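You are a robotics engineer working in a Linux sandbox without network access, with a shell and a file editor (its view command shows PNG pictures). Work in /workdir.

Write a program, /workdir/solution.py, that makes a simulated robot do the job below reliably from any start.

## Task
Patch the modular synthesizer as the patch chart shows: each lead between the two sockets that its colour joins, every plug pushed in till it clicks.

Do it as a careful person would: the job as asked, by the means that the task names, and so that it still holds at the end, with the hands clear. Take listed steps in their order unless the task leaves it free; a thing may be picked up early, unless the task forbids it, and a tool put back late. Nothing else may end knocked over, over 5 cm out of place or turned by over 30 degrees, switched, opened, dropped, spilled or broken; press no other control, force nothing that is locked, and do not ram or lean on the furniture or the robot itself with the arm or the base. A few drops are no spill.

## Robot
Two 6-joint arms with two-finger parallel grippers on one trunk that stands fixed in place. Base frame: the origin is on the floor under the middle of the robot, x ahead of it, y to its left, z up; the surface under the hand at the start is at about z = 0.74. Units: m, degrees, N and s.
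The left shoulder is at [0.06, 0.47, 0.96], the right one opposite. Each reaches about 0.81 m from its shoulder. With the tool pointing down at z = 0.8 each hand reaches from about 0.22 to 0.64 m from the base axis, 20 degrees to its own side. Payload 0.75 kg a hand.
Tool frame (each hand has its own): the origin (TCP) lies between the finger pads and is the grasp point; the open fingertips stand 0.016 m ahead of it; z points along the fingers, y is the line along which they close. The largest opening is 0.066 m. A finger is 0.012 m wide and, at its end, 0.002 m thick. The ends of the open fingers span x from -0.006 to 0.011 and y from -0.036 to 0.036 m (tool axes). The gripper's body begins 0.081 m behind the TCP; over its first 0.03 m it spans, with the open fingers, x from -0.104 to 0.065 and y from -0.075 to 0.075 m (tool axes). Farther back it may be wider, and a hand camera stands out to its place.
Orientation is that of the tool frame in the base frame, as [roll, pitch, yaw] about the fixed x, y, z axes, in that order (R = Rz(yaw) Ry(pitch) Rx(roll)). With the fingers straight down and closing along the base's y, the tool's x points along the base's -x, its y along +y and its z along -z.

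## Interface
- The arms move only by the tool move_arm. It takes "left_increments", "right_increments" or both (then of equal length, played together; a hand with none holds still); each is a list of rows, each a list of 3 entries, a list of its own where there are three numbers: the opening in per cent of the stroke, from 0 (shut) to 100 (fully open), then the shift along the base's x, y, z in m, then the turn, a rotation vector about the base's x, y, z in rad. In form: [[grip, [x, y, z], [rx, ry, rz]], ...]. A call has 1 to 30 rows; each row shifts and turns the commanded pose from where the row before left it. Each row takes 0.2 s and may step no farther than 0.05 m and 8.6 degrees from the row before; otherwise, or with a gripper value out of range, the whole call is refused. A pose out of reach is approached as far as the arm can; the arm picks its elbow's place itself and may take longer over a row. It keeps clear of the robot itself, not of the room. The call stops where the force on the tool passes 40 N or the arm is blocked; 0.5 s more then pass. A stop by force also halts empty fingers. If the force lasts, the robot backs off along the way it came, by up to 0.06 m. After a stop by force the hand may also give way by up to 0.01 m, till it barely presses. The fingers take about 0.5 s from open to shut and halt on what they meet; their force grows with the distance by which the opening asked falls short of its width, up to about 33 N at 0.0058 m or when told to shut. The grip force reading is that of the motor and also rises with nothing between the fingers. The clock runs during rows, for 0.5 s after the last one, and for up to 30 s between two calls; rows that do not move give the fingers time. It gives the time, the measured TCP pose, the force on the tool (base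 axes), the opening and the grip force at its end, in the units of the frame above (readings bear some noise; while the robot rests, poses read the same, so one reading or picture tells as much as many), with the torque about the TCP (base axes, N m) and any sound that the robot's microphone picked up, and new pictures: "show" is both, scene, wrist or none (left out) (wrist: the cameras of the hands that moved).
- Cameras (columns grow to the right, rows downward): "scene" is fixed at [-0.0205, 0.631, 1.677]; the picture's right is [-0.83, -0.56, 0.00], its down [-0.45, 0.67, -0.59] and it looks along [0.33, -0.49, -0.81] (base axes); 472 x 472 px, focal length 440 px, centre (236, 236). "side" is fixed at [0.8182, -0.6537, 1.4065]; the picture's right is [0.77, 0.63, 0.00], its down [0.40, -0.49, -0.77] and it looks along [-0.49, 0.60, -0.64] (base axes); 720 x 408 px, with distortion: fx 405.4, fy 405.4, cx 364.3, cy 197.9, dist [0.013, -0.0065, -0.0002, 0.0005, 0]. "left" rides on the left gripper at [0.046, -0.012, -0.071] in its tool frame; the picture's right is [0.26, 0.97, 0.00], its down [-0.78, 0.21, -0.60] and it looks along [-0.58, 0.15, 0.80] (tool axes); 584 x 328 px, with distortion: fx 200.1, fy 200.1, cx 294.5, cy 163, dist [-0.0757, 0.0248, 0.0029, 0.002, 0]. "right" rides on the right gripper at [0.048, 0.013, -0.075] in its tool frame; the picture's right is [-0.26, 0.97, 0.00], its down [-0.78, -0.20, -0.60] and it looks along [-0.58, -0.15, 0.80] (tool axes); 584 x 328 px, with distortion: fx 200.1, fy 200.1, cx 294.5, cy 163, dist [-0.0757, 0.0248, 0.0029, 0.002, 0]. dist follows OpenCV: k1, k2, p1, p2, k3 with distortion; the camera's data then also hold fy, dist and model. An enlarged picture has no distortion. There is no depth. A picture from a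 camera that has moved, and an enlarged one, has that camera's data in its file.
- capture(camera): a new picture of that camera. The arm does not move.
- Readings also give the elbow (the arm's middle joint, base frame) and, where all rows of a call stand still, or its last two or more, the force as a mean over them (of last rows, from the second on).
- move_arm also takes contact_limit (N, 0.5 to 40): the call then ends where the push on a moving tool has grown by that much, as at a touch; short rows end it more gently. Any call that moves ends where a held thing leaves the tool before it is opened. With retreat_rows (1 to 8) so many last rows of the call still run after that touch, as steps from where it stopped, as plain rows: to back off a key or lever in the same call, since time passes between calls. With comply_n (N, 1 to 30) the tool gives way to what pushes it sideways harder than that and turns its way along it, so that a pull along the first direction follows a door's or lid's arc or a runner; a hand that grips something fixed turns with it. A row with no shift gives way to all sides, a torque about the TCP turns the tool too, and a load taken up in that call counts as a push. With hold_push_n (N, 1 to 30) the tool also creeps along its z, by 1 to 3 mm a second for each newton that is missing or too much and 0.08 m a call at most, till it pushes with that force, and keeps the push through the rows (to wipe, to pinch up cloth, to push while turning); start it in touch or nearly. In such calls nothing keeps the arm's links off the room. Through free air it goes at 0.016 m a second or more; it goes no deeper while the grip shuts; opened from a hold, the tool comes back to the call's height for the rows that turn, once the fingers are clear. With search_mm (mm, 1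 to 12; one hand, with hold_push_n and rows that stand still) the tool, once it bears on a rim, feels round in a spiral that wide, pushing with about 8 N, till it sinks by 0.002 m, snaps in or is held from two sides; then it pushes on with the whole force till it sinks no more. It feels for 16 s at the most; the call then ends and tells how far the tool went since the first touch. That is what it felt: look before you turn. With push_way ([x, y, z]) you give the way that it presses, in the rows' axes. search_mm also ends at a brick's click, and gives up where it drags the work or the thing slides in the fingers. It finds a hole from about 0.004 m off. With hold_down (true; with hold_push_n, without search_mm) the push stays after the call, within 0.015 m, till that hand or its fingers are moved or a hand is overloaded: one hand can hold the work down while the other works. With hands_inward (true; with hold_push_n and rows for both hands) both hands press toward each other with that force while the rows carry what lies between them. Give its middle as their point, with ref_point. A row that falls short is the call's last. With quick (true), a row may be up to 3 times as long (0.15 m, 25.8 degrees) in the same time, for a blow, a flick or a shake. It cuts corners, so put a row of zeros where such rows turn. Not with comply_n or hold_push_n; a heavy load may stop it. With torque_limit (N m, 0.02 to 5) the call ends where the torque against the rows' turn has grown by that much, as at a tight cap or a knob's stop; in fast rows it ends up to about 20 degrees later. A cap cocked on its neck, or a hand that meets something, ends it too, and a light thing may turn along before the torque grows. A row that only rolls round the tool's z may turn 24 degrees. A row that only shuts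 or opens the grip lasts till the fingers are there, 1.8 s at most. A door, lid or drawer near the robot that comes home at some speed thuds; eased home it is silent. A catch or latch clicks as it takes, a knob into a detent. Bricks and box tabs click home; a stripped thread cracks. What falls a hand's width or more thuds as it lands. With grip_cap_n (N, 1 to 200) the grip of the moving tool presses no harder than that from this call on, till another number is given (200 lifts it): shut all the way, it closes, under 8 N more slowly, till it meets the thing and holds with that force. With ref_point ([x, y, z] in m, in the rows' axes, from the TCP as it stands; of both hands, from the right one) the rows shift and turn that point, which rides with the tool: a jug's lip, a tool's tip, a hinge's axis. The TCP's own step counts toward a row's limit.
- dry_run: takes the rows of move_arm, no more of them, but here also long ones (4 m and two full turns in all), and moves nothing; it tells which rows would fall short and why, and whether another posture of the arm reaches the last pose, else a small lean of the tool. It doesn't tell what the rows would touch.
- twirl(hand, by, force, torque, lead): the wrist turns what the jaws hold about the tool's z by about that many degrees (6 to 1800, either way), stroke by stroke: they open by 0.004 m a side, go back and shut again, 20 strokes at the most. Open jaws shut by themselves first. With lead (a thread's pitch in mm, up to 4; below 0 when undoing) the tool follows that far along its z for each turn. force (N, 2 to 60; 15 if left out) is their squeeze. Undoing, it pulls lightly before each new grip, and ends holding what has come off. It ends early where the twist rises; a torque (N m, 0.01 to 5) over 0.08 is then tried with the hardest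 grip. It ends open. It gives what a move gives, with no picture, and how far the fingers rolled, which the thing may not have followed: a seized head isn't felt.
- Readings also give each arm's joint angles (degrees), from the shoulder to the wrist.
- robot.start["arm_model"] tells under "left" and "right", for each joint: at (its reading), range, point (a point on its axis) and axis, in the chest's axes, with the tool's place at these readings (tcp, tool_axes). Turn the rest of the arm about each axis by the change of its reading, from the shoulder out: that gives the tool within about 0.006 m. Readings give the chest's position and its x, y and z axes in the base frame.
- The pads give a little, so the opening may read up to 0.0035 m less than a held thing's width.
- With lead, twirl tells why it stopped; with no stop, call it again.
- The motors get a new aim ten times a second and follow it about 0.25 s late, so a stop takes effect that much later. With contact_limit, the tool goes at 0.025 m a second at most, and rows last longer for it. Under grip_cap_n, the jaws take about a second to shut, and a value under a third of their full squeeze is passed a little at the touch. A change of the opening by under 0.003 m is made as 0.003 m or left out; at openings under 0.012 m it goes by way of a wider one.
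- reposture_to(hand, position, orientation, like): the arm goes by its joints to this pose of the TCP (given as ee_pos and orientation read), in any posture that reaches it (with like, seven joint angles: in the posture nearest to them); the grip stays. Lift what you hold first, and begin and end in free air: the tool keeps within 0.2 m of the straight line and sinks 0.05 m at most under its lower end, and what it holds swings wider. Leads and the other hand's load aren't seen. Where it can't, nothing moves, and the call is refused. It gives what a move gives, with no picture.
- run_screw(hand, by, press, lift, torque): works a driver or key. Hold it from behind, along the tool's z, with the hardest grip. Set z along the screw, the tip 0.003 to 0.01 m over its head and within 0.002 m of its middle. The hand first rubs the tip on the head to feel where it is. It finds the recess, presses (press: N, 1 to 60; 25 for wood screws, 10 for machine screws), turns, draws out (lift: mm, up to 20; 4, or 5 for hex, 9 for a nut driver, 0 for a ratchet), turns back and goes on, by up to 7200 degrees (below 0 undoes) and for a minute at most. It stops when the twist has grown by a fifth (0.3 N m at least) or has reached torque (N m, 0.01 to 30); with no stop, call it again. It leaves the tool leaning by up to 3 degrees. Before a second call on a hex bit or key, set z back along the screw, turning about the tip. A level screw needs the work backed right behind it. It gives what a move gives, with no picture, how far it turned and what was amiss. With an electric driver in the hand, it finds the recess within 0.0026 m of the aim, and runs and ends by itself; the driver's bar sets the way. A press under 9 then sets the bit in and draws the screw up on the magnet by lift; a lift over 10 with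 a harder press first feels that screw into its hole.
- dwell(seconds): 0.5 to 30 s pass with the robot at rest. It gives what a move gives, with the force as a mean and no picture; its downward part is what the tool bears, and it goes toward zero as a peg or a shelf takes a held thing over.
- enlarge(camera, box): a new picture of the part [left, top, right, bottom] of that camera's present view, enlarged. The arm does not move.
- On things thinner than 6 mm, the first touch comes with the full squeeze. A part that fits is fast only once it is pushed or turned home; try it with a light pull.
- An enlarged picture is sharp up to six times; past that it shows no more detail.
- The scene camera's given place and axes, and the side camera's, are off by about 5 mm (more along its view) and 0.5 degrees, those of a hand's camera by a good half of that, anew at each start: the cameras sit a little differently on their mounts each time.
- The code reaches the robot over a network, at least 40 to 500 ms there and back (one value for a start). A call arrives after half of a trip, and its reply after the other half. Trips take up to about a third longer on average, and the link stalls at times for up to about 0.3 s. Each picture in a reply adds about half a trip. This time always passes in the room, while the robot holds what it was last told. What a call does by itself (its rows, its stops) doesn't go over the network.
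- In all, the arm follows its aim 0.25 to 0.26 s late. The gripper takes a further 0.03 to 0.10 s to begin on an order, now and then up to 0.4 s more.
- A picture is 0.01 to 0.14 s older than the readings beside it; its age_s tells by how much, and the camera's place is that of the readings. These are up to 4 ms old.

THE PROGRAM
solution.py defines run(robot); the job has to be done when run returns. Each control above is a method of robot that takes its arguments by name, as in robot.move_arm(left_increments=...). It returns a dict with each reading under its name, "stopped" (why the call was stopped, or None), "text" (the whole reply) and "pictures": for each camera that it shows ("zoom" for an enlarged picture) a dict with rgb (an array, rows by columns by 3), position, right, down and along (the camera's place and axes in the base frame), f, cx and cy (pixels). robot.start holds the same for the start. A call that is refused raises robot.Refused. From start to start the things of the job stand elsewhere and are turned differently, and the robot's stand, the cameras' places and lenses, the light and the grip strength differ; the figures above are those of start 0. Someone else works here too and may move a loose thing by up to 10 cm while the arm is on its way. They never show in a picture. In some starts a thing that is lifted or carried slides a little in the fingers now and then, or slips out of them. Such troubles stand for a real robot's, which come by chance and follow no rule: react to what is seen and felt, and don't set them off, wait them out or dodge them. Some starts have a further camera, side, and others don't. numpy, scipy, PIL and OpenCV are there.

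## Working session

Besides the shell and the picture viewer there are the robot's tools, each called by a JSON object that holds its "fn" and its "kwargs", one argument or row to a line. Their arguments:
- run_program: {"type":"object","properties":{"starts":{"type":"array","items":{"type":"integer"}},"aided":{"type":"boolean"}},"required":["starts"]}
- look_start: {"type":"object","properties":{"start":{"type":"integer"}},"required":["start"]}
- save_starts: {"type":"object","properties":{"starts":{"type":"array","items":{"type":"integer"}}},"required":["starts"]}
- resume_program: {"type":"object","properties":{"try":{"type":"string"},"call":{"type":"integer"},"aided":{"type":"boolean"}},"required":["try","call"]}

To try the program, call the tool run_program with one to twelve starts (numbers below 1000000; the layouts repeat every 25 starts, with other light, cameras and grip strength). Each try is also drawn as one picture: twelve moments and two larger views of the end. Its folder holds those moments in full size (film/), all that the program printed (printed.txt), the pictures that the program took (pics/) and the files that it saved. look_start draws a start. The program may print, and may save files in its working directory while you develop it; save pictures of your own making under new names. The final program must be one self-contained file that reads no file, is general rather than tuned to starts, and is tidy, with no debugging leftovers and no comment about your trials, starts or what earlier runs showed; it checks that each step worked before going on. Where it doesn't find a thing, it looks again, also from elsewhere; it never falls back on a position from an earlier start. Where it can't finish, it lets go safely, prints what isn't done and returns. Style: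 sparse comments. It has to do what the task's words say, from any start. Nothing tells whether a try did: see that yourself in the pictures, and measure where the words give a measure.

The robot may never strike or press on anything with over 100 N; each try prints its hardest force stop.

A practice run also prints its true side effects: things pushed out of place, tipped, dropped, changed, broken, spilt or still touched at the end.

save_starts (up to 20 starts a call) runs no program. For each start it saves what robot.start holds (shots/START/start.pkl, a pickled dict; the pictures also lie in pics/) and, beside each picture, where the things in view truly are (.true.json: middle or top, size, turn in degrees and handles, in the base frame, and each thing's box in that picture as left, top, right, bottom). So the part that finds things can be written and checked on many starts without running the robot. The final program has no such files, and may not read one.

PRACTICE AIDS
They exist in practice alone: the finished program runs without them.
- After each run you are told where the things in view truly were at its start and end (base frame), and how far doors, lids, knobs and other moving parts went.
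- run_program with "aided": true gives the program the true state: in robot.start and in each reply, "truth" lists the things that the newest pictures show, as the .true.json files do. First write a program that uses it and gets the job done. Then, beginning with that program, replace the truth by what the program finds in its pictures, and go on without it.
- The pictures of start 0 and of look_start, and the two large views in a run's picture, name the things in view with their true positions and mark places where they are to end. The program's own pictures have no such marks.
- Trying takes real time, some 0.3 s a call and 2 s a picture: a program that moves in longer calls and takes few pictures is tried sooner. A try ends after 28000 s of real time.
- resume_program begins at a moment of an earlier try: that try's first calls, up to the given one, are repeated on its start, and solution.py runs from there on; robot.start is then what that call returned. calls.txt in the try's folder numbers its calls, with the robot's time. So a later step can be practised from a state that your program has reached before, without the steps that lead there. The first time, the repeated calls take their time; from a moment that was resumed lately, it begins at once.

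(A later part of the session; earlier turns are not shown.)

```bash
cd /workdir; cat src/h_job.py
```

```text
# ---------------------------------------------------------------- the job

# Rising pushes on a plug, with the fingers on its barrel and behind it.
BARREL_FORCES, SHOULDER_FORCES = (7, 12, 17, 20, 23, 25), (6, 14, 20, 25, 29, 32)
MOST_TROUBLES, MOST_TIME = 6, 2400


def shoulder_hold(angle):
    """The fingers shut on the boot, their tips against the back of the barrel."""
    return pose([0.0075, 0, 0.0163]) @ ry(angle) @ pose(0.0183 * Z)


def behind_hold(angle):
    return grasp(angle, BARREL_GRIP, 0.004)


def backed(tool, height):
    """A pose on the way between a socket and the free space over the cables."""
    return pose(0.45 * height * Z) @ tool @ pose(-0.6 * height * Z)


def depth(key):
    """Sockets that are far from the robot and from the panel's sides come first, so that no hand reaches over plugs."""
    return SOCKETS[key][0] - 0.8 * abs(SOCKETS[key][1])


class Job(Handler):
    def __init__(self, robot):
        super().__init__(robot)
        self.patch, self.mate_sought, self.tugged, self.troubles, self.snags = {}, False, False, 0, 0
        # By socket: the further pushes on a plug that has not clicked, and how often one was drawn out.
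        self.unclicked, self.pinches = {}, {}

    def plan_insert(self, arm, key, holds=behind_hold):
        """Cost, tool's pose and grip angle for a plug that is home; holds gives the grip for an angle."""
        ring = place(self.seat(key)) - BARREL_END * Z
        others = np.array([place(self.seat(each)) + z * Z for each in self.seated if each != key
                           for z in (0, 0.02, 0.04)] + [Z]) - ring

        def tools(x):
            return self.seat(key) @ rz(x[..., 0]) @ inv(holds(x[..., 1]))

        def cost(x):
            tool = tools(x)
            q, before = arm.solve(tool), arm.solve(backed(tool, 0.19))
            gap = self.clearance(self.body(arm, q, 0.024), without=key)
            sight = unit(place(tool @ arm.mount) + 0.044 * Z - ring)[..., None, :]
            blocked = over(0.018 - np.where(dot(others, sight) > 0, norm(np.cross(others, sight)), 1)).max(-1)
            spare = arm.strain(arm.solve(tools(x - [0, 5 * DEG])))
            return (arm.awkward(q) + arm.awkward(before) + 8 * spare + 300 * over(0.004 - gap) + 40 * blocked
                    + 8 * (x[..., 1] - 25 * DEG) ** 2 + 30 * over(abs(x[..., 1] - 30 * DEG) - 13 * DEG))

        best, value = minimise(cost, [0, 33 * DEG], [np.pi, 15 * DEG], rounds=8, size=100, first=500)
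        note('insert plan', arm.side, key, best / DEG, value, arm.solve(tools(best)) / DEG) #dev
        return value, tools(best), grip_angle(holds(best[1]))

    def stand_by(self, arm, key, tool):
        """Brings the second plug of a lead within its reach of the socket, out of the other hand's way."""
        other, socket = self.other(arm), boot(self.seat(key))
        bodies = [self.body(other, other.solve(backed(tool, height)), 0.03, other.hold) for height in (0, 0.1, 0.19)]
        self.travel(arm, self.plan_carry(arm, socket + [-0.04, 0.2 * arm.sign, 0.15], more=lambda plugs, body: (
            sum(100 * over(0.05 - apart(body, each)) for each in bodies)
            + 60 * over(norm(boot(plugs) - socket) - LEASH + 0.02))))

    def line_up(self, arm, key):
        """The tool's pose with its plug home, from a picture of plug and ring; also the ring's pose and the picture."""
        ring = self.panel @ pose(SOCKETS[key])
        view = self.inspect(arm, [place(ring)])
        if not from_behind(arm.hold):
            raise Failed('the plug has slipped in the fingers')
        seen, share = centre_ring(view, ring, arm.tool @ arm.hold)
        note('ring', place(inv(ring) @ seen) * 1000, share, 'tip', apply(inv(seen), ends(arm.tool @ arm.hold))[1] * 1000) #dev
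        ring = seen if share > 0.3 else ring
        return nearest_roll(ring @ pose(BARREL_END * Z) @ ry(np.pi), arm.hold, arm.tool), ring, view

    def press(self, arm, home, force, sway, advance=0.003):
        """Pushes down, or pulls, rocking the plug so that no side load jams it; gives the way left to home."""
        height = place(arm.tool - home)[2] - advance * np.sign(force)
        joints, farther = (arm.solve(pose((height - step * np.sign(force)) * Z) @ home) for step in (0, 0.004))
        friction = 0.8 * PLAY * np.sign(farther - joints) * [0, 1, 1, 0, 0, 0]
        turn, radius = np.arange(12) * np.pi / 4, sway * np.array([0.4, 0.8, 1, 1, 1, 1, 0.8, 0.6, 0.5, 0.4, 0.2, 0])
        commands = joints - arm.offset - sag(joints) + friction + arm.yielding(
            joints, vec(radius * np.cos(turn), radius * np.sin(turn), -force, 0, 0, 0))
        commands += np.outer(over(1 - np.arange(1, 13) / 3), arm.command - commands[-1])
        self.drive(arm, commands)
        note('press', force, (place(arm.tool) - place(home)) * 1000, arm.wrench[:3], self.clicks) #dev
        return place(arm.tool - home)[2]

    def lower(self, arm, home, aside, height):
        """Sets the tip of the pin to a height over its ring."""
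        self.glide(arm, pose(aside + (PIN_LENGTH + 0.006) * Z) @ home, 0.04)
        self.settle(arm, pose(aside + (PIN_LENGTH + 0.005) * Z) @ home, 0.0018)
        self.glide(arm, pose(aside + (PIN_LENGTH + height) * Z) @ home, 0.02)

    def within_room(self, arm, tools, shifts):
        """Joint angles for poses that are shifted aside as far as the arm's reach, the knobs and the plugs allow."""
        joints = arm.solve(pose(np.linspace(0, 1, 9)[:, None, None] * shifts) @ tools)
        free = self.clearance(self.body(arm, joints, hold=arm.hold), self.standing(self.other(arm))) > 0.002
        free &= arm.strain(joints) < arm.strain(joints[0]) + 0.5 * DEG
        return joints[free[1:].cumprod(0).sum(0), np.arange(len(shifts))]

    def circle(self, arm, goal, turns, radius):
        """Goes to a pose in circles, so that cables slip off the barrel and are not dragged down to the ring."""
        turn = np.arange(1, 12 * turns + 4) / 12
        tools = arm.tool @ nudge(np.minimum(turn / max(turns - 1, 0.25), 1)[:, None] * between(arm.tool, goal))
        radii = radius * np.minimum(3 * np.minimum(turn, turn[-1] - turn), 1)
        path = self.within_room(arm, tools, radii[:, None] * vec(np.cos(2 * np.pi * turn), np.sin(2 * np.pi * turn), 0))
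        self.follow(arm, path, 0.055)

    def sweep(self, arm, home, across, offset, stroke):
        """Shoves a cable off the ring with the pin, lest the barrel pinch it."""
        note('sweep', across, offset * 1000, stroke * 1000) #dev
        end = arm.forward(self.within_room(arm, pose((PIN_LENGTH + 0.006) * Z) @ home, stroke * across[None])[0])
        self.lower(arm, home, (offset - 0.0075) * across, 0.001)
        self.glide(arm, pose(-0.005 * Z) @ end, 0.02)

    def enter(self, arm, key, home):
        """Sets the pin into the socket; gives the tool's pose with the plug home."""
        error, strokes, turns = np.zeros(3), [0.03, 0.02], 5
        for _ in range(7):
            self.circle(arm, pose((PIN_LENGTH + 0.014) * Z) @ home, turns, 0.012)
            if self.pinches.get(key) and turns > 3:
                self.circle(arm, pose((PIN_LENGTH + 0.009) * Z) @ home, 2, 0.014 + 0.01 * self.pinches[key])
            home, ring, view = self.line_up(arm, key)
            above = pose((PIN_LENGTH + 0.014) * Z - error) @ home
            if norm(ends(arm.tool @ arm.hold) - ends(above @ arm.hold)).max() > 0.007:
                self.glide(arm, above, 0.04)
                home, ring, view = self.line_up(arm, key)
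            home = pose(-error) @ home
            cable = cable_on(view, ring, arm.tool @ arm.hold)
            if cable and strokes:
                self.sweep(arm, home, *cable, strokes.pop())
            else:
                self.lower(arm, home, 0, -0.003)
                left = place(arm.tool - home)[2]
                note('down', (place(arm.tool) - place(home)) * 1000, arm.wrench[:3]) #dev
                for _ in range(3):
                    before, left = left, self.press(arm, home, 2.5, 2, 0.004)
                    if left < PIN_LENGTH - 0.006:
                        return home
                    if before - left < 0.001:
                        break
                error = self.stalled(arm, key)
            self.glide(arm, pose(0.05 * Z) @ arm.tool)
            home, turns = self.line_up(arm, key)[0], 3
        raise Failed('the pin did not find its socket')

    def stalled(self, arm, key):
        """The error in the place of a tip that rests on the ring, which tells its distance from the camera."""
        self.relax(arm)
        _, ring, view = self.line_up(arm, key)
        sight = ends(arm.tool @ arm.hold)[1] + PIN_RADIUS * Z - place(view.pose)
        error = sight * ((place(ring) + PIN_RADIUS * Z - place(view.pose))[2] / sight[2] - 1)
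        note('stalled', error * 1000) #dev
        return error * (norm(error) < 0.004)

    def withdraw(self, arm):
        self.let_go(arm)
        self.glide(arm, backed(arm.tool, 0.14))

    def draw_out(self, arm, home):
        force, left = 5, place(arm.tool - home)[2]
        for _ in range(24):
            before, left = left, self.press(arm, home, -force, 4)
            if left > PIN_LENGTH + 0.002:
                return self.glide(arm, backed(arm.tool, 0.1))
            force = min(force + 5, 28) if left - before < 0.003 else max(force - 8, 5)
        self.relax(arm)
        self.withdraw(arm)
        raise Failed('the plug is stuck')

    def push_home(self, arm, key, home, forces):
        clicks, left, rebound = self.clicks, np.inf, 0
        try:
            for force in forces + 3 * forces[-1:]:
                before, left = left, self.press(arm, home, force, 4)
                if self.clicks > clicks or left < -0.005 or force == forces[-1] and before - left < 0.0007:
                    break
            self.relax(arm)
            rebound = place(arm.tool - home)[2] - left
            note('rebound', rebound * 1000, force) #dev
        finally:
            # A plug that clicks on a pinched cable springs out again.
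            if self.clicks > clicks and (rebound < 0.0015 or self.pinches.get(key, 0) > 1):
                del self.unclicked[key]
            self.withdraw(arm)
        snap(self, place(self.panel) + [-0.05, 0, 0.05], 0.3) #dev

    def approach(self, arm, tool):
        """Goes to the free space over a socket; false if the synthesizer turns out to have moved."""
        above = arm.solve(backed(tool, 0.145))
        if self.panel_moved(arm, self.view(arm, self.travel(arm, above, show='wrist'))):
            return False
        if abs(above - arm.joints).max() > 0.1:
            self.travel(arm, above)
        return True

    def insert(self, arm, key):
        tool = self.plan_insert(arm, key, lambda _: arm.hold)[1]
        if self.other(arm).hold is None:
            self.park(self.other(arm))
        else:
            self.stand_by(self.other(arm), key, tool)
        if not self.approach(arm, tool):
            return
        self.inspect(arm)
        home = nearest_roll(self.seat(key), arm.hold, tool)
        if from_behind(arm.hold) and arm.strain(arm.solve(home)) < arm.strain(arm.solve(tool)) + 2 * DEG:
            checkpoint(self) #dev
            home = self.enter(arm, key, home)
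            self.seated[key], self.unclicked[key] = self.colour, 0
            self.push_home(arm, key, home, BARREL_FORCES)

    def standing_plug(self, arm, key):
        """The picture's score for a plug in a socket, how far it stands out, and whether the ring looks bare."""
        view = self.zoom(arm, ends(self.seat(key)), 0.025)
        seat = match_face(view, self.panel, self.face, 0.008, 0)[0] @ inv(self.panel) @ self.seat(key)
        plug, score = fit_plug(view, self.seated[key], near(seat @ pose(-0.008 * Z)),
                               [0.0005, 0.0005, 0.03, 0.02, 0.02], True)
        bare = (norm(find_rings(view, self.panel @ pose(SOCKETS[key]), (0.02, 0.02))) < 0.003).any()
        note('stands', key, place(inv(seat) @ plug) * 1000, score, bare) #dev
        return score, place(plug - seat)[2], bare

    def unseat(self, key):
        self.hints[self.seated.pop(key)].append(place(self.seat(key)))
        self.unclicked.pop(key, None)

    def mend(self, key):
        """Pushes on the back of a plug that has not clicked; if that was in vain before, draws it out to begin anew."""
        holds = behind_hold if self.unclicked[key] else shoulder_hold
        plans = [(self.plan_insert(arm, key, holds), arm) for arm in self.arms if arm.hold is None]
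        (_, home, _), arm = min(plans, key=lambda plan: plan[0][0])
        if self.other(arm).hold is None:
            self.park(self.other(arm))
        arm.grip = 0.03
        if not self.approach(arm, home):
            return
        self.glide(arm, backed(home, 0.055))
        score, height, bare = self.standing_plug(arm, key)
        height = np.clip(height, 0, PIN_LENGTH) if score > 0.9 else 0.004
        if score > 0.9 or not bare:
            on_plug = pose((height + 0.003 * (holds is shoulder_hold)) * Z) @ home
            self.glide(arm, on_plug, 0.04)
            self.settle(arm, on_plug, 0.0015)
            self.set_grip(arm, 0)
            note('on plug', arm.opening * 1000) #dev
        if not 0.004 < arm.opening < 0.02:
            self.unseat(key)
            raise Failed('the plug does not stand in its socket')
        if holds is shoulder_hold:
            self.unclicked[key] += 1
            return self.push_home(arm, key, home, SHOULDER_FORCES)
        hold = inv(arm.tool) @ pose(height * Z) @ self.seat(key)
        self.draw_out(arm, pose(-height * Z) @ arm.tool)
        self.unseat(key)
        arm.hold, self.pinches[key] = squared(hold), self.pinches.get(key, 0) + 1
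        raise Failed('the plug did not click')

    def choose(self, keys, handy):
        """The plan, arm and socket to go on with; handy is the arm that can get the plug soonest."""
        plans = [(self.plan_insert(arm, key), arm, key) for key in keys for arm in self.arms]
        return min(plans, key=lambda plan: plan[0][0] + (plan[1] is not handy) - 5 * depth(plan[2]))

    def fetch(self, arms, keys, views):
        """Picks up a loose plug: by its pin for the other arm, by its barrel if it has to come back to this one."""
        plugs, view = self.find(arms, views)
        foot, gaps = self.nearest_foot(plugs)
        hooked = gaps.min() < 0.035 and self.other_end() is None and not self.tugged
        grips = BY_BOOT if hooked else BY_PIN + BY_BARREL
        choices = [(self.plan_pick(arm, plug, grips, self.clutter(view, plug))[0] + norm(place(plug) - arm.shoulder)
                    + 25 * gap * hooked, arm, plug) for arm in arms for plug, gap in zip(plugs, gaps)]
        _, arm, plug = min(choices, key=lambda choice: choice[0])
        if self.other(arm).hold is None:
            self.park(self.other(arm))
        if hooked:
            self.tugged = True
            self.pick(arm, plug, grips)
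            self.unhook(arm, foot + 0.03 * unit(boot(plug) - foot), view)
            return self.panel_moved(arm, self.look(arm, place(self.panel), 0.26))
        passed_on = self.choose(keys, self.other(arm))[1] is not arm
        self.pick(arm, plug, BY_PIN + BY_BARREL if passed_on != (self.troubles % 3 == 2) else BY_BARREL + BY_PIN)
        self.inspect(arm)
        if self.other_end(arm) is None:
            self.mate_sought = False
            self.hoist(arm)
            self.lay_out(arm, view)
        else:
            self.travel(arm, self.plan_carry(arm, np.r_[boot(arm.tool @ arm.hold)[:2], self.table + 0.22]), 0.1)
            self.inspect(arm)

    def step(self, keys):
        """Takes the lead in work one move nearer to its open sockets."""
        holders = sorted((arm for arm in self.arms if arm.hold is not None), key=lambda arm: not from_behind(arm.hold))
        if not holders:
            return self.fetch(self.arms, keys, 14)
        holder, other = holders[0], self.other(holders[0])
        if from_behind(holder.hold):
            values = {key: self.plan_insert(holder, key, lambda _: holder.hold)[0] for key in keys}
            key = min(keys, key=lambda key: values[key] - 5 * depth(key))
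            if values[key] < 4:
                # The second plug is picked up before the first goes in and drags it out of reach.
                handy = any(other.sign * (hint - place(self.panel))[1] > 0 for hint in self.hints[self.colour])
                if len(keys) > 1 and other.hold is None and handy and not self.mate_sought:
                    self.mate_sought = True
                    return self.fetch([other], [each for each in keys if each != key], 6)
                return self.insert(holder, key)
        (_, _, angle), arm, _ = self.choose(keys, other if by_pin(holder.hold) else holder)
        if other.hold is not None:
            self.put_down(other)
        elif arm is other and by_pin(holder.hold):
            self.hand_over(holder, behind_hold(angle))
        elif arm is holder and not by_pin(holder.hold):
            self.hand_over(holder, grasp(-80 * DEG, PIN_GRIP + 0.001, 0.008))
        else:
            self.put_down(holder)

    def slip_out(self, arm):
        """Draws an empty hand sideways out of a cable's loop: away from the lead in work, next time the other way."""
        side = unit(axis(arm.tool, 1) * [1, 1, 0])
        lead = np.mean([place(self.seat(key)) for key in self.patch[self.colour]], 0)
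        side *= np.sign(dot(side, place(arm.tool) - lead)) * (-1) ** self.snags
        self.snags += 1
        slack = pose(-np.clip(self.clearance(self.standing(arm)) - 0.02, 0, 0.03) * Z) @ arm.tool
        note('SLIP OUT', side) #dev
        self.glide(arm, slack, 0.05)
        self.glide(arm, arm.forward(self.within_room(arm, slack, 0.11 * side[None])[0]), 0.05)

    def recover(self, start_over):
        """Gets the hands out of contact, and empties those whose grip is in doubt."""
        self.call('dwell', seconds=0.5)
        for arm in self.arms:
            held_down, arm.held_down = arm.held_down, False
            with suppress(Unreachable):
                if held_down and arm.grip > 0 and self.headroom(self.standing(arm)) < 0.03:
                    self.slip_out(arm)
            if arm.hold is not None and arm.opening < 0.0015:
                arm.hold = None
                self.hints[self.colour].append(place(arm.tool))
            if arm.hold is None and arm.grip < 0.01:
                self.set_grip(arm, 0.026)
            with suppress(Unreachable):
                if self.clearance(self.standing(arm)) < 0.02:
                    self.glide(arm, pose(0.04 * Z) @ arm.tool)
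            with suppress(Unreachable):
                if min(self.clearance(self.standing(arm)) - 0.02, self.headroom(self.standing(arm))) < 0:
                    self.glide(arm, backed(arm.tool, 0.09), 0.05)
        for arm in self.arms:
            if arm.hold is not None and (start_over or arm.unsure):
                self.put_down(arm)

    def patch_lead(self, colour):
        self.colour, self.mate_sought, self.tugged, self.troubles, pending = colour, False, False, 0, False
        for _ in range(24):
            if self.time > MOST_TIME:
                raise GiveUp('it takes too long')
            keys = [key for key in self.patch[colour] if key not in self.seated]
            loose = [key for key in self.patch[colour] if key in self.unclicked]
            try:
                if pending:
                    self.recover(self.troubles % 3 == 0)
                    pending = False
                if self.troubles >= MOST_TROUBLES or not keys + loose:
                    break
                checkpoint(self) #dev
                self.mend(loose[0]) if loose else self.step(keys)
            except Failed as trouble:
                print('%s lead: %s' % (colour, trouble))
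                note('TROUBLE', trouble) #dev
                snap(self, place(self.panel), 0.5) #dev
                self.troubles, self.tugged, pending = self.troubles + 1, False, True
                if self.troubles > MOST_TROUBLES + 1:
                    break
        self.empty_hands()

    def empty_hands(self):
        for arm in self.arms:
            if arm.hold is not None:
                try:
                    self.put_down(arm)
                except Failed:
                    arm.hold = None
                    self.set_grip(arm, 0.026)

    def review(self):
        """Looks whether each plug still stands home in its socket."""
        sightings = {key: [] for key in self.seated}
        for arm in self.arms:
            self.park(self.other(arm))
            arm.grip, point = STROKE, apply(self.panel, [[-0.02, 0.05 * arm.sign, 0.02]])[0]
            for swing, tilt in ((0, 40), (-25, 25)):
                azimuth = np.arctan2(*(point - arm.shoulder)[1::-1]) + swing * DEG * arm.sign
                self.panel_moved(arm, self.look(arm, point, 0.25, azimuth=azimuth, tilt=tilt * DEG), 0.007)
                for key, seen in sightings.items():
                    if SOCKETS[key][1] * arm.sign > -0.01:
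                        seen.append(self.standing_plug(arm, key))
        for key, seen in sightings.items():
            # Only the lower of an arm's two views tells the height well.
            score, height, _ = max(seen[::2])
            if max(seen)[0] < 0.9 and any(bare for _, _, bare in seen):
                self.unseat(key)
            elif score > 1.1 and height > 0.0026:
                self.unclicked.setdefault(key, 0)

    def missing(self):
        return [colour for colour, keys in self.patch.items()
                if any(key not in self.seated or key in self.unclicked for key in keys)]

    def work(self):
        for _ in range(3):
            try:
                self.calibrate()
                self.patch = self.read_chart()
                break
            except Failed as trouble:
                print('Looking again: %s.' % trouble)
                note('TROUBLE', trouble) #dev
        else:
            raise GiveUp('the panel or the chart was not made out')
        for _ in range(3):
            for colour in sorted(self.missing(), key=lambda colour: sorted(-depth(key) for key in self.patch[colour])):
                self.patch_lead(colour)
            try:
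                self.review()
            except Failed as trouble:
                print('Last look: %s.' % trouble)
                note('TROUBLE', trouble) #dev
                self.recover(False)
                continue
            if not self.missing():
                break

    def finish(self):
        self.empty_hands()
        for arm in self.arms:
            self.park(arm)


def run(robot):
    job = Job(robot)
    for stage in (job.work, job.finish):
        try:
            stage()
        except (Failed, GiveUp) as trouble:
            print('Stopped: %s.' % trouble)
    missing = job.missing() if job.patch else list(COLOURS)
    print('Not patched: %s.' % ', '.join(missing) if missing else 'All leads are patched.')
```

```bash
cd /workdir; cat src/f_find.py src/g_hand.py
```

```text
# ---------------------------------------------------------------- finding loose plugs

class Finder(Rig):
    def __init__(self, robot):
        super().__init__(robot)
        self.hints = {colour: [] for colour in COLOURS}

    def case_distance(self, points):
        return box_distance((points - place(self.panel)) @ self.panel[:3, :3] * [1, 1, 0] - 0.03 * Z,
                            CASE_LOW, CASE_HIGH)

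    def support(self, view, ray):
        """Where a ray meets a barrel that lies on the synthesizer or on the table; None if it meets neither."""
        eye = place(view.pose)
        top, low = (eye + ray * (height + BARREL_RADIUS - eye[2]) / ray[2]
                    for height in (place(self.panel)[2], self.table))
        point = top if self.case_distance(top) < 0 else low
        clear = self.chart_distance(np.linspace(eye, point, 80)).min() > 0.002
        return point if clear and 0.12 < point[0] < 0.85 and abs(point[1]) < 0.8 else None

    def locate(self, view, colour, guess):
        """A loose plug near a guessed place, with its score: lying flat if that fits, else in any pose."""
        ray = unit(guess - place(view.pose))
        point, flat = self.support(view, ray), (None, -1)
        if point is not None:
            flat = fit_plug(view, colour, near(facing(point, X)), [0.002, 0.015, 0.015, 6.3, 0.2])
        if flat[1] > 0.8:
            return flat
        sight = facing(guess - 0.01 * ray, ray)
        plug, score = fit_plug(view, colour, lambda x: pose(apply(sight, x[..., None, :3])[..., 0, :]) @ rz(x[..., 3])
                               @ ry(np.pi / 2 + x[..., 4]), [0.015, 0.015, 0.05, 6.3, 1.6])
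        return (plug, score - 0.1) if score - 0.1 > flat[1] and self.room(ends(plug)).min() > -0.006 else flat

    def raised(self, view, plug):
        """A loose plug's pose allowing for its lying on another, which its size in a close picture tells."""
        ray = unit(place(plug) - place(view.pose))

        def model(x):
            return pose(x[..., :1] * ray / ray[2]) @ near(plug)(x[..., :5] * [0, 1, 1, 1, 1])

        higher = fit_plug(view, self.colour, model, [0.012, 0.003, 0.006, 0.1, 0.2])[0]
        note('raised', (ends(higher) - ends(plug))[:, 2] * 1000) #dev
        return higher if (ends(higher) - ends(plug))[:, 2].mean() > 0.007 else plug

    def spot(self, arm, view):
        """The loose plugs of the lead in work that a picture shows, and places that deserve another look."""
        known = [self.seat(key) for key in self.seated if self.seated[key] == self.colour]
        known += [each.tool @ each.hold for each in self.arms if each.hold is not None]
        found, doubts = [], []
        for ray in barrels(view, self.colour, self.table + BARREL_RADIUS)[:6]:
            point = self.support(view, ray)
            taken = known + found
            if point is None or len(taken) > 1 or any(hidden(view, point, plug, 0.004) for plug in taken):
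                continue
            plug, score = self.locate(view, self.colour, point)
            note('   spot', self.colour, place(plug) * 1000, axis(plug), score) #dev
            if 0.45 < score < 0.85:
                plug, score = self.locate(self.zoom(arm, place(plug), 0.055), self.colour, place(plug))
                note('   spot zoomed', place(plug) * 1000, axis(plug), score) #dev
            if any(hidden(view, place(plug), each) for each in taken):
                continue
            if score > 0.7 and view.shows(place(plug) + np.outer([-0.025, 0.025], axis(plug))).all():
                found.append(plug)
            elif score > 0.45 or not view.shows(point, 25):
                doubts.append(point)
        return found, doubts

    def later(self):
        return [colour for colour in COLOURS if colour not in (self.colour, *self.seated.values())]

    def remember(self, view):
        """Notes where the leads that come later seem to lie."""
        for colour in [each for each in self.later() if not self.hints[each]]:
            for ray in barrels(view, colour, self.table + BARREL_RADIUS)[:3]:
                point = self.support(view, ray)
                if point is not None and self.case_distance(point) > 0 and self.locate(view, colour, point)[1] > 0.7:
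                    self.hints[colour] = [point]
                    break

    def covered(self, arm, view, points):
        """Which places the hand's camera sees well: near enough, clear of the fingers and with nothing in the way."""
        sight = points - place(view.pose)
        local = sight @ arm.tool[:3, :3]
        free = self.room(points - np.array([0.02, 0.04, 0.07, 0.12])[:, None, None, None] * unit(sight)).min(0) > 0
        return (free & (norm(sight) < 0.45) & (local[..., 0] > -0.4 * local[..., 2])
                & view.shows(points, 0.03 * view.f[0] / norm(sight)[..., None]))

    def find(self, arms, views):
        """Loose plugs of the lead in work and the picture of them; looks at the likeliest place not yet seen."""
        points = vec(*np.mgrid[0.22:0.8:0.02, -0.72:0.73:0.02], self.table + BARREL_RADIUS)
        points[self.case_distance(points) < 0, 2] += PANEL_HEIGHT
        aside = points[..., 1] - place(self.panel)[1]
        hints, tether = self.hints[self.colour], self.other_end()
        if hints or tether is not None:
            odds = sum(np.exp(-norm((points - hint)[..., :2]) / 0.07) for hint in hints) + np.full(aside.shape, 0.002)
        else:
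            odds = np.exp(-((points[..., 0] - 0.55) / 0.15) ** 2 - ((abs(aside) - 0.32) / 0.2) ** 2) + 0.01
        odds *= (self.chart_distance(points) > 0.005) * (1 if tether is None else norm(points - tether) < CORD + 0.08)
        odds *= np.max([arm.sign * aside > -0.15 for arm in arms], 0)
        doubts, visited = [], []
        for turn in range(views):
            point = doubts.pop(0) if doubts else points.reshape(-1, 3)[blur(odds, 2.5).argmax()]
            visited.append(point)
            arm = max(arms, key=lambda arm: arm.sign * (point - place(self.panel))[1])
            if len(arms) > 1:
                self.park(self.other(arm))
            arm.grip = STROKE
            odds *= np.where(norm((points - point)[..., :2]) < 0.05, 0.3, 1)
            try:
                view = self.look(arm, point, 0.27 if hints else 0.34, tilt=(8, 20, 0)[turn % 3] * DEG, aim=-15 * DEG)
            except Unreachable:
                continue
            odds *= np.where(self.covered(arm, view, points), 0.02, 1)
            self.remember(view)
            found, doubts = self.spot(arm, view)
            doubts = [each for each in doubts if norm(visited - each).min() > 0.06]
            note('find', self.colour, point, [place(each) * 1000 for each in found], len(doubts)) #dev
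            if found:
                others = [hint for hint in hints if len(found) < 2 and norm(hint - place(found[0])) > 0.1]
                self.hints[self.colour] = others[-1:] + [place(plug) for plug in found]
                return found, view
        raise Failed('no loose %s plug was found' % self.colour)


# ---------------------------------------------------------------- handling plugs

PAD = 0.0037
# Places along a plug where the fingers close on it.
PIN_GRIP, BARREL_GRIP, REAR_GRIP, BOOT_GRIP = 0.034, -0.004, -0.009, -0.029
# Ways to pick a plug up: the place along it and the fingers' opening.
BY_PIN, BY_BARREL, BY_BOOT = ([(PIN_GRIP, 0.022), (PIN_GRIP, 0.014)], [(REAR_GRIP, 0.027), (REAR_GRIP, 0.022)],
                              [(BOOT_GRIP, 0.027), (BOOT_GRIP, 0.02)])
# Ever wider searches for a held plug: their spread, their handicap, and the score that ends the searching.
SLIPS = [(np.full(5, 1.5), 0, np.inf), (np.full(5, 3.0), 0.1, 1.45), ([2.5, 2, 2.5, 2, 4.3], 0.15, np.inf)]
SURE_IN_HAND, WORST_PICK, MOST_PULL = 0.9, 6.5, 36


def grasp(angle, along, depth):
    """A plug's pose in the tool's frame, from its angle to the fingers, where on it they close and its depth."""
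    return pose(vec(PAD, 0, depth)) @ ry(angle) @ pose(vec(0, 0, -along))


def grip_place(hold):
    return dot([PAD, 0, 0.008] - place(hold), axis(hold))


def grip_angle(hold):
    return np.arctan2(hold[0, 2], hold[2, 2])


def squared(hold):
    """A hold as the shut fingers make it: midway between them and parallel to them."""
    return pose(place(hold) * [1, 0, 1]) @ ry(grip_angle(hold))


def by_pin(hold):
    return grip_place(hold) > BARREL_END


def from_behind(hold):
    return 8 * DEG < grip_angle(hold) < 52 * DEG and grip_place(hold) < 0.008 and norm(np.cross(
        [PAD, 0, 0.006] - place(hold), axis(hold))) < 0.007


def fits(opening, hold):
    """Whether the fingers' opening is that of this grip."""
    if grip_place(hold) < -BARREL_END:
        return 0.0015 < opening < 0.009
    return 0.0024 < opening < 0.0065 if by_pin(hold) else 0.0115 < opening < 0.0155


def nearest_roll(plug, hold, tool):
    """The pose nearest to the tool's that holds the plug so."""
    tools = plug @ rz(np.linspace(-np.pi, np.pi, 1441)) @ inv(hold)
    return tools[norm(between(tool, tools)[:, 3:]).argmin()]


def posed(x):
    """A plug's pose from its place, heading and slope."""
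    return pose(x[..., :3]) @ rz(x[..., 3]) @ ry(np.pi / 2 + x[..., 4])


def dangling(tool, hold):
    """Soft cost of a hand's attitude: from behind, the cable has to hang away from the camera."""
    if from_behind(hold):
        return 5 * axis(tool, 1)[..., 2] ** 2 + 3 * over(-axis(tool, 0)[..., 2])
    return 2 * over(axis(tool)[..., 2] + 0.3)


class Handler(Finder):
    def ready_place(self, arm):
        """Where this arm passes a plug on: high enough for the cable to hang clear of the sockets."""
        return apply(self.panel, [[-0.1, 0.1 * arm.sign, 0.21]])[0]

    def stretch(self, arm, plugs):
        """How far poses of an arm's plug would overdraw its lead."""
        tether = self.other_end(arm)
        return 0 if tether is None else over(norm(boot(plugs) - tether) - LEASH)

    def clutter(self, view, plug):
        """Places around a plug where a cable or another plug lies."""
        points = place(plug) + vec(*np.mgrid[-0.06:0.06:0.0014, -0.06:0.06:0.0014], -0.004).reshape(-1, 3)
        points = points[rod_distance(points, *ends(plug)) < 0.022]
        points = points[sample(coloured(view), view.project(points)) > 0.5]
        return points[~hidden(view, points, plug, 0.002)]

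    def plan_pick(self, arm, plug, grips, clutter=np.zeros((0, 3))):
        against = self.standing(self.other(arm))

        def tools(x):
            return plug @ rz(x[..., 0]) @ inv(grasp(x[..., 1], x[..., 3], x[..., 2]))

        def cost(x, along, opening):
            tool = tools(x)
            q, before = arm.solve(tool), arm.solve(tool @ pose(-0.045 * Z))
            gap = self.clearance(self.body(arm, q, opening), against)
            local = abs(apply(inv(tool), clutter) - [PAD, 0, 0])
            caught = ((local[..., 0] < 0.008) & (local[..., 1] < opening / 2 + 0.004)).sum(-1)
            return (arm.awkward(q) + 30 * arm.strain(before) + 2000 * over(-gap) + 8 * axis(tool, 1)[..., 2] ** 2
                    + 0.5 * (x[..., 1] + 80 * DEG) ** 2 + 300 * over(x[..., 2] - 0.012) + 30 * abs(x[..., 2] - 0.004)
                    + 0.1 * ((x[..., 3] - along) / 0.004) ** 4 + np.minimum(0.06 * caught, 1.5 + 0.01 * caught))

        options = []
        for (along, opening), penalty in zip(grips, (0, 0.3, 1.5, 1.8)):
            if not options or min(options)[0] > penalty + 0.3:
                best, value = minimise(lambda x: cost(x, along, opening), [0, -75 * DEG, 0.009, along],
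                                       [np.pi, 50 * DEG, 0.005, 0.004], size=200, first=1000)
                options.append((value + penalty, opening, best))
        value, opening, best = min(options)
        note('   pick plan', arm.side, best[:2] / DEG, best[2:] * 1000, opening, value, len(clutter), arm.solve(tools(best)) / DEG) #dev
        return value, tools(best), opening

    def pick(self, arm, plug, grips):
        value, tool, opening = self.plan_pick(arm, plug, grips)
        for _ in range(3):
            if value > WORST_PICK:
                raise Failed('the %s plug cannot be reached' % self.colour)
            arm.grip = 0.045
            self.travel(arm, arm.solve(tool @ pose(-0.045 * Z)))
            view = self.zoom(arm, ends(plug), 0.025)
            plug, score = self.locate(view, self.colour, place(plug))
            if score < 0.7:
                raise Failed('the %s plug is not where it was' % self.colour)
            plug = self.raised(view, plug)
            value, tool, opening = self.plan_pick(arm, plug, grips, self.clutter(view, plug))
            note('close', place(plug) * 1000, self.table * 1000, axis(plug), score, 'plan', value, opening * 1000) #dev
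            miss = between(arm.tool, tool @ pose(-0.045 * Z))
            if value < WORST_PICK and norm(miss[:3]) < 0.035 and norm(miss[3:]) < 25 * DEG:
                break
        else:
            raise Failed('no steady view of the %s plug' % self.colour)
        arm.grip = opening
        self.glide(arm, tool @ pose(-0.016 * Z))
        self.settle(arm, tool @ pose(-0.014 * Z), 0.0035)
        self.glide(arm, tool @ pose(0.001 * Z), 0.04)
        if arm.wrench[2] > 14:
            note('LEANS', arm.wrench[:3]) #dev
            self.relax(arm)
        self.take(arm, plug)
        others = [hint for hint in self.hints[self.colour] if norm(hint - place(plug)) > 0.02]
        self.hints[self.colour] = others or [place(plug)]
        self.glide(arm, pose(0.05 * Z) @ arm.tool)

    def take(self, arm, plug):
        hold = inv(arm.tool) @ plug
        self.set_grip(arm, 0)
        note('gripped', arm.side, arm.opening * 1000, place(hold) * 1000) #dev
        if not fits(arm.opening, hold):
            self.let_go(arm)
            raise Failed('the %s hand missed the plug' % arm.side)
        arm.hold = squared(hold)

    def let_go(self, arm):
        arm.hold = None
        self.set_grip(arm, 0.026)
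        self.glide(arm, arm.tool @ pose(-0.05 * Z))

    def inspect(self, arm, also=np.zeros((0, 3))):
        """Measures where the plug lies in the fingers."""
        arm.unsure = True
        if not fits(arm.opening, arm.hold):
            raise Failed('the %s hand has lost its grip on the plug' % arm.side)
        model = slipped(arm.tool @ squared(arm.hold), grip_place(arm.hold))
        points = np.vstack([ends(arm.tool @ arm.hold), apply(arm.tool, [[-0.02, 0, 0.01], [0.02, 0, 0.01]]), also])
        for margin in (0.018, 0.04):
            view, best = self.zoom(arm, points, margin), -np.inf
            for spread, handicap, enough in SLIPS:
                plug, score = fit_plug(view, self.colour, model, spread, True)
                if score - handicap > best:
                    best, hold = score - handicap, inv(arm.tool) @ plug
                if best > enough:
                    break
            note('in hand', arm.side, place(hold) * 1000, float(grip_angle(hold) / DEG), 'along', grip_place(hold) * 1000, 'score', best, arm.opening * 1000) #dev
            if best > SURE_IN_HAND and fits(arm.opening, hold):
                arm.hold, arm.unsure = hold, False
                return view
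        raise Failed('the plug was not seen in the %s hand' % arm.side)

    def plan_carry(self, arm, home, slope=0.0, more=lambda plugs, body: 0):
        """Joint angles that bring the held plug's boot near a place; more adds to the cost of a pose."""
        against = self.standing(self.other(arm))

        def joints(x):
            return arm.solve(posed(x) @ rz(x[..., 5]) @ inv(arm.hold))

        def cost(x):
            q = joints(x)
            body = self.body(arm, q, hold=arm.hold)
            return (arm.awkward(q) + 200 * over(0.04 - self.clearance(body, against))
                    + 40 * over(0.02 - self.headroom(body)) + dangling(arm.forward(q), arm.hold) + 0.2 * x[..., 3] ** 2
                    + (x[..., 4] - slope) ** 2 + 60 * norm((boot(posed(x)) - home) * [1, 1, 2]) ** 2
                    + 60 * self.stretch(arm, posed(x)) + more(posed(x), body))

        best = minimise(cost, np.r_[home, 0, slope, 0], [0.08, 0.1, 0.06, 1.5, 0.6, np.pi], size=150, first=800)[0]
        note('carry', arm.side, home * 1000, (boot(posed(best)) - home) * 1000, best[3:] / DEG, cost(best[None])[0], joints(best) / DEG) #dev
        return joints(best)

    def clear_place(self, arm, view):
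        """Bare table beside the synthesizer, within a lead's reach of where its plugs are passed on."""
        points = vec(*np.mgrid[0.33:0.6:0.003, -0.7:0.7:0.003], self.table + 0.004)
        others = np.max([colour_map(view, colour) for colour in COLOURS if colour != self.colour], 0)
        litter = blur(sample(others, view.project(points)) + 0.02 * ~view.shows(points), 9)
        way = (points - self.ready_place(arm))[..., :2]
        cost = (30 * litter + 100 * (norm(way) - 0.3) ** 2 + 30 * (points[..., 0] - 0.43) ** 2
                + 10 * (arm.sign * way[..., 1] < 0)
                + 40 * over(0.12 - np.minimum(self.case_distance(points), self.chart_distance(points))))
        note('clear place', points.reshape(-1, 3)[cost.argmin()] * 1000, cost.min(), litter.ravel()[cost.argmin()] * 30) #dev
        return points.reshape(-1, 3)[cost.argmin()]

    def lay_out(self, arm, view):
        """Lowers the loose plug of a hanging lead onto a clear place."""
        self.hints[self.colour] = [self.clear_place(arm, view)]
        self.travel(arm, self.plan_carry(arm, self.hints[self.colour][0] + (HANGING - 0.01) * Z, -60 * DEG))

    def hoist(self, arm):
        """Lifts the whole lead off the table, out from under other things."""
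        plug = arm.tool @ arm.hold
        middle = boot(plug) - 0.12 * axis(plug)
        top = np.r_[max(middle[0], 0.38), middle[1], self.table + HANGING + 0.04]
        self.travel(arm, self.plan_carry(arm, top, -70 * DEG), 0.09)
        snap(self, place(arm.tool) - 0.3 * Z, 0.45) #dev
        self.inspect(arm)

    def nearest_foot(self, plugs):
        """The synthesizer's foot that a lead is likeliest to lie round, and how near each plug's cable passes it."""
        feet = apply(self.panel, FEET)
        gaps = np.array([rod_distance(feet, boot(plug), boot(plug) - 0.22 * axis(plug)) for plug in plugs])
        note('feet', gaps.min(1) * 1000) #dev
        return feet[gaps.min(0).argmin()], gaps[:, gaps.min(0).argmin()]

    def unhook(self, arm, edge, view):
        """Draws a lead out from round a foot: a slow pull raises that corner of the case till the other plug passes."""
        against, outward = self.standing(self.other(arm)), unit((edge - arm.shoulder) * [1, 1, 0])
        low, high = edge + 0.18 * Z - 0.035 * outward, edge + 0.6 * Z + 0.01 * outward

        def joints(x, count):
            share = np.linspace(0, 1, count)
            return arm.solve(pose(np.linspace(low, high, count)) @ rz(x[..., :1] + x[..., 1:2] * share)
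                             @ ry(x[..., 2:3] + x[..., 3:] * share) @ pose(-BOOT_END * Z) @ inv(arm.hold))

        def cost(x):
            q = joints(x, 6)
            gap = self.clearance(self.body(arm, q[..., 0, :], hold=arm.hold), against)
            backward = over(np.diff(q[..., 1:3], axis=-2) + 3 * DEG).sum((-1, -2))
            tilts = (x[..., 2] ** 2 + (x[..., 2] + x[..., 3]) ** 2)
            return (arm.awkward(q).mean(-1) + 200 * over(0.04 - gap) + 10 * backward + 2 * tilts + 0.3 * x[..., 1] ** 2
                    + 2 * (over(65 * DEG - q[..., 2]) ** 2).sum(-1)
                    + 5 * over(abs(np.diff(q, axis=-2)) - 0.5).sum((-1, -2)))

        path = joints(minimise(cost, np.zeros(4), [np.pi, 0.5, 0.6, 0.6], size=150, first=800)[0], 48)
        note('pull plan', path[[0, 16, 32, 47]] / DEG) #dev
        self.travel(arm, path[0], 0.06)
        steps, arm.unsure = list(np.diff(path - sag(path), axis=0)), True
        while steps and norm(arm.wrench[:3]) < MOST_PULL and arm.joints[2] > 20 * DEG:
            if boot(arm.tool @ arm.hold)[2] > self.table + HANGING and norm(arm.wrench[:3]) < 15:
                self.lay_out(arm, view)
                return self.put_down(arm)
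            # Under load the elbow lifts alone, since the shoulder's friction would set off a stop by force.
            step = steps.pop(0) if norm(arm.wrench[:3]) < 20 else np.array([0, 0, -1.2 * DEG, 0, 0, 0])
            self.drive(arm, arm.command + np.outer([0.5, 1], step))
            note('PULL', place(arm.tool) * 1000, arm.wrench[:3], arm.opening * 1000, len(steps), ((arm.command - arm.reading + sag(arm.joints)) / DEG).round(1)) #dev
        self.relax(arm)
        raise Failed('the lead is caught under the synthesizer')

    def put_down(self, arm):
        """Lays the plug on the table, where a hand can get at its pin."""
        home = np.array([0.44, place(self.panel)[1] + 0.32 * arm.sign, self.table + BARREL_RADIUS])
        tether, against = self.other_end(arm), self.standing(self.other(arm))
        if tether is None and self.hints[self.colour]:
            tether = self.hints[self.colour][-1]
        others = [hint for colour in self.later() for hint in self.hints[colour]]

        def tools(x):
            return posed(x) @ rz(x[..., 5]) @ inv(arm.hold)

        def cost(x):
            q, plug = arm.solve(tools(x)), ends(posed(x))
            gap = self.clearance(self.body(arm, q, 0.026, arm.hold), against)
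            out = arm.awkward(q) + 2000 * over(0.002 - gap)
            out += 100 * (x[..., 2] - self.table) + 10 * norm(x[..., :3] - home) ** 2
            out += 60 * (over([0.025, 0.08] - self.case_distance(plug)) + over([0.28, 0.33] - plug[..., 0])).max(-1)
            out += sum(20 * over(0.08 - norm(plug - hint).min(-1)) for hint in others)
            out += 0.15 * x[..., 3] ** 2 + 2 * axis(tools(x), 1)[..., 2] ** 2
            return out if tether is None else out + 100 * over(norm(plug[..., 0, :] - tether) - LEASH)

        best = minimise(cost, np.r_[home + [0, -0.25 * arm.sign, 0.02], 0, 0.4, 0], [0.15, 0.42, 0.025, 2, 0.7, np.pi],
                        rounds=20, first=3000)[0]
        note('put down', arm.side, best[:3] * 1000, best[3:] / DEG, cost(best[None])[0]) #dev
        self.travel(arm, arm.solve(pose(0.1 * Z) @ tools(best)))
        self.glide(arm, tools(best), 0.06)
        self.hints[self.colour].append(best[:3])
        self.let_go(arm)

    def plan_handover(self, giver, hold):
        taker, home = self.other(giver), self.ready_place(giver)

        def joints(x):
            tools = (giver, posed(x) @ rz(x[..., 5]) @ inv(giver.hold)), (taker, posed(x) @ rz(x[..., 6]) @ inv(hold))
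            return [arm.solve(tool @ pose(-back * Z)) for arm, tool in tools for back in (0, 0.045)]

        def cost(x):
            give, after, take, before = joints(x)
            a, b = self.body(giver, give, 0.022), self.body(taker, take, 0.032)
            eye = place(taker.forward(before) @ taker.mount)
            sight = np.linspace(eye, x[..., :3], 6, axis=-2)[..., :5, :], np.full(5, 0.008)
            out = giver.awkward(give) + taker.awkward(take) + 30 * taker.strain(before) + 10 * giver.strain(after)
            out += 200 * (over(0.03 - self.clearance(a)) + over(0.03 - self.clearance(b)) + over(0.012 - apart(a, b)))
            out += 40 * (over(0.028 - np.minimum(apart(bulk(a), b), apart(a, bulk(b)))) + over(-apart(sight, a)))
            out += 40 * (over(0.02 - np.minimum(self.headroom(a), self.headroom(b))) + self.stretch(giver, posed(x)))
            out += dangling(giver.forward(give), giver.hold) + dangling(taker.forward(take), hold)
            out += 0.3 * x[..., 3] ** 2 + 2 * (x[..., 4] - 0.35) ** 2 + 30 * norm((x[..., :3] - home) * [1, 1, 2]) ** 2
            # So that the turn toward the socket leaves the cable on the giver's side.
            return out + from_behind(hold) * over(-taker.sign * take[..., 5])

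        best, value = minimise(cost, np.r_[home, 0, 0.35, 0, np.pi],
                               [0.06, 0.08, 0.04, 1, 0.4, np.pi, 0.5 if from_behind(hold) else np.pi],
                               rounds=18, size=150, first=1000)
        note('handover plan', (best[:3] - home) * 1000, best[3:] / DEG, value, joints(best)[0] / DEG, joints(best)[2] / DEG) #dev
        return value, joints(best)

    def hand_over(self, giver, hold):
        taker = self.other(giver)
        value, (give, _, take, before) = self.plan_handover(giver, hold)
        if value > 2.5:
            giver.unsure = True
            raise Failed('the plug cannot be passed on as the %s hand holds it' % giver.side)
        if apart(self.body(giver, give, hold=giver.hold), self.standing(taker)) < 0.03:
            self.park(taker)
        planned = giver.hold
        self.travel(giver, give)
        self.inspect(giver)
        if norm(ends(giver.hold) - ends(planned)).max() > 0.012:
            return
        taker.grip = 0.04
        self.travel(taker, before)
        plug = giver.tool @ giver.hold
        seen, score = fit_plug(self.zoom(taker, ends(plug), 0.02), self.colour, near(plug),
                               [0.005, 0.005, 0.005, 0.08, 0.08], True)
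        note('taker sees', between(plug, seen)[:3] * 1000, between(plug, seen)[3:] / DEG, score) #dev
        if score > SURE_IN_HAND:
            plug = seen
        else:
            self.inspect(giver)
            plug = giver.tool @ giver.hold
        tool = nearest_roll(plug, hold, taker.forward(take))
        taker.grip = 0.03
        self.glide(taker, tool @ pose(-0.025 * Z))
        self.glide(taker, tool, 0.05)
        self.settle(taker, tool, 0.0025)
        snap(self, place(plug) - 0.1 * Z, 0.35) #dev
        self.take(taker, plug)
        self.let_go(giver)
        self.inspect(taker)
```

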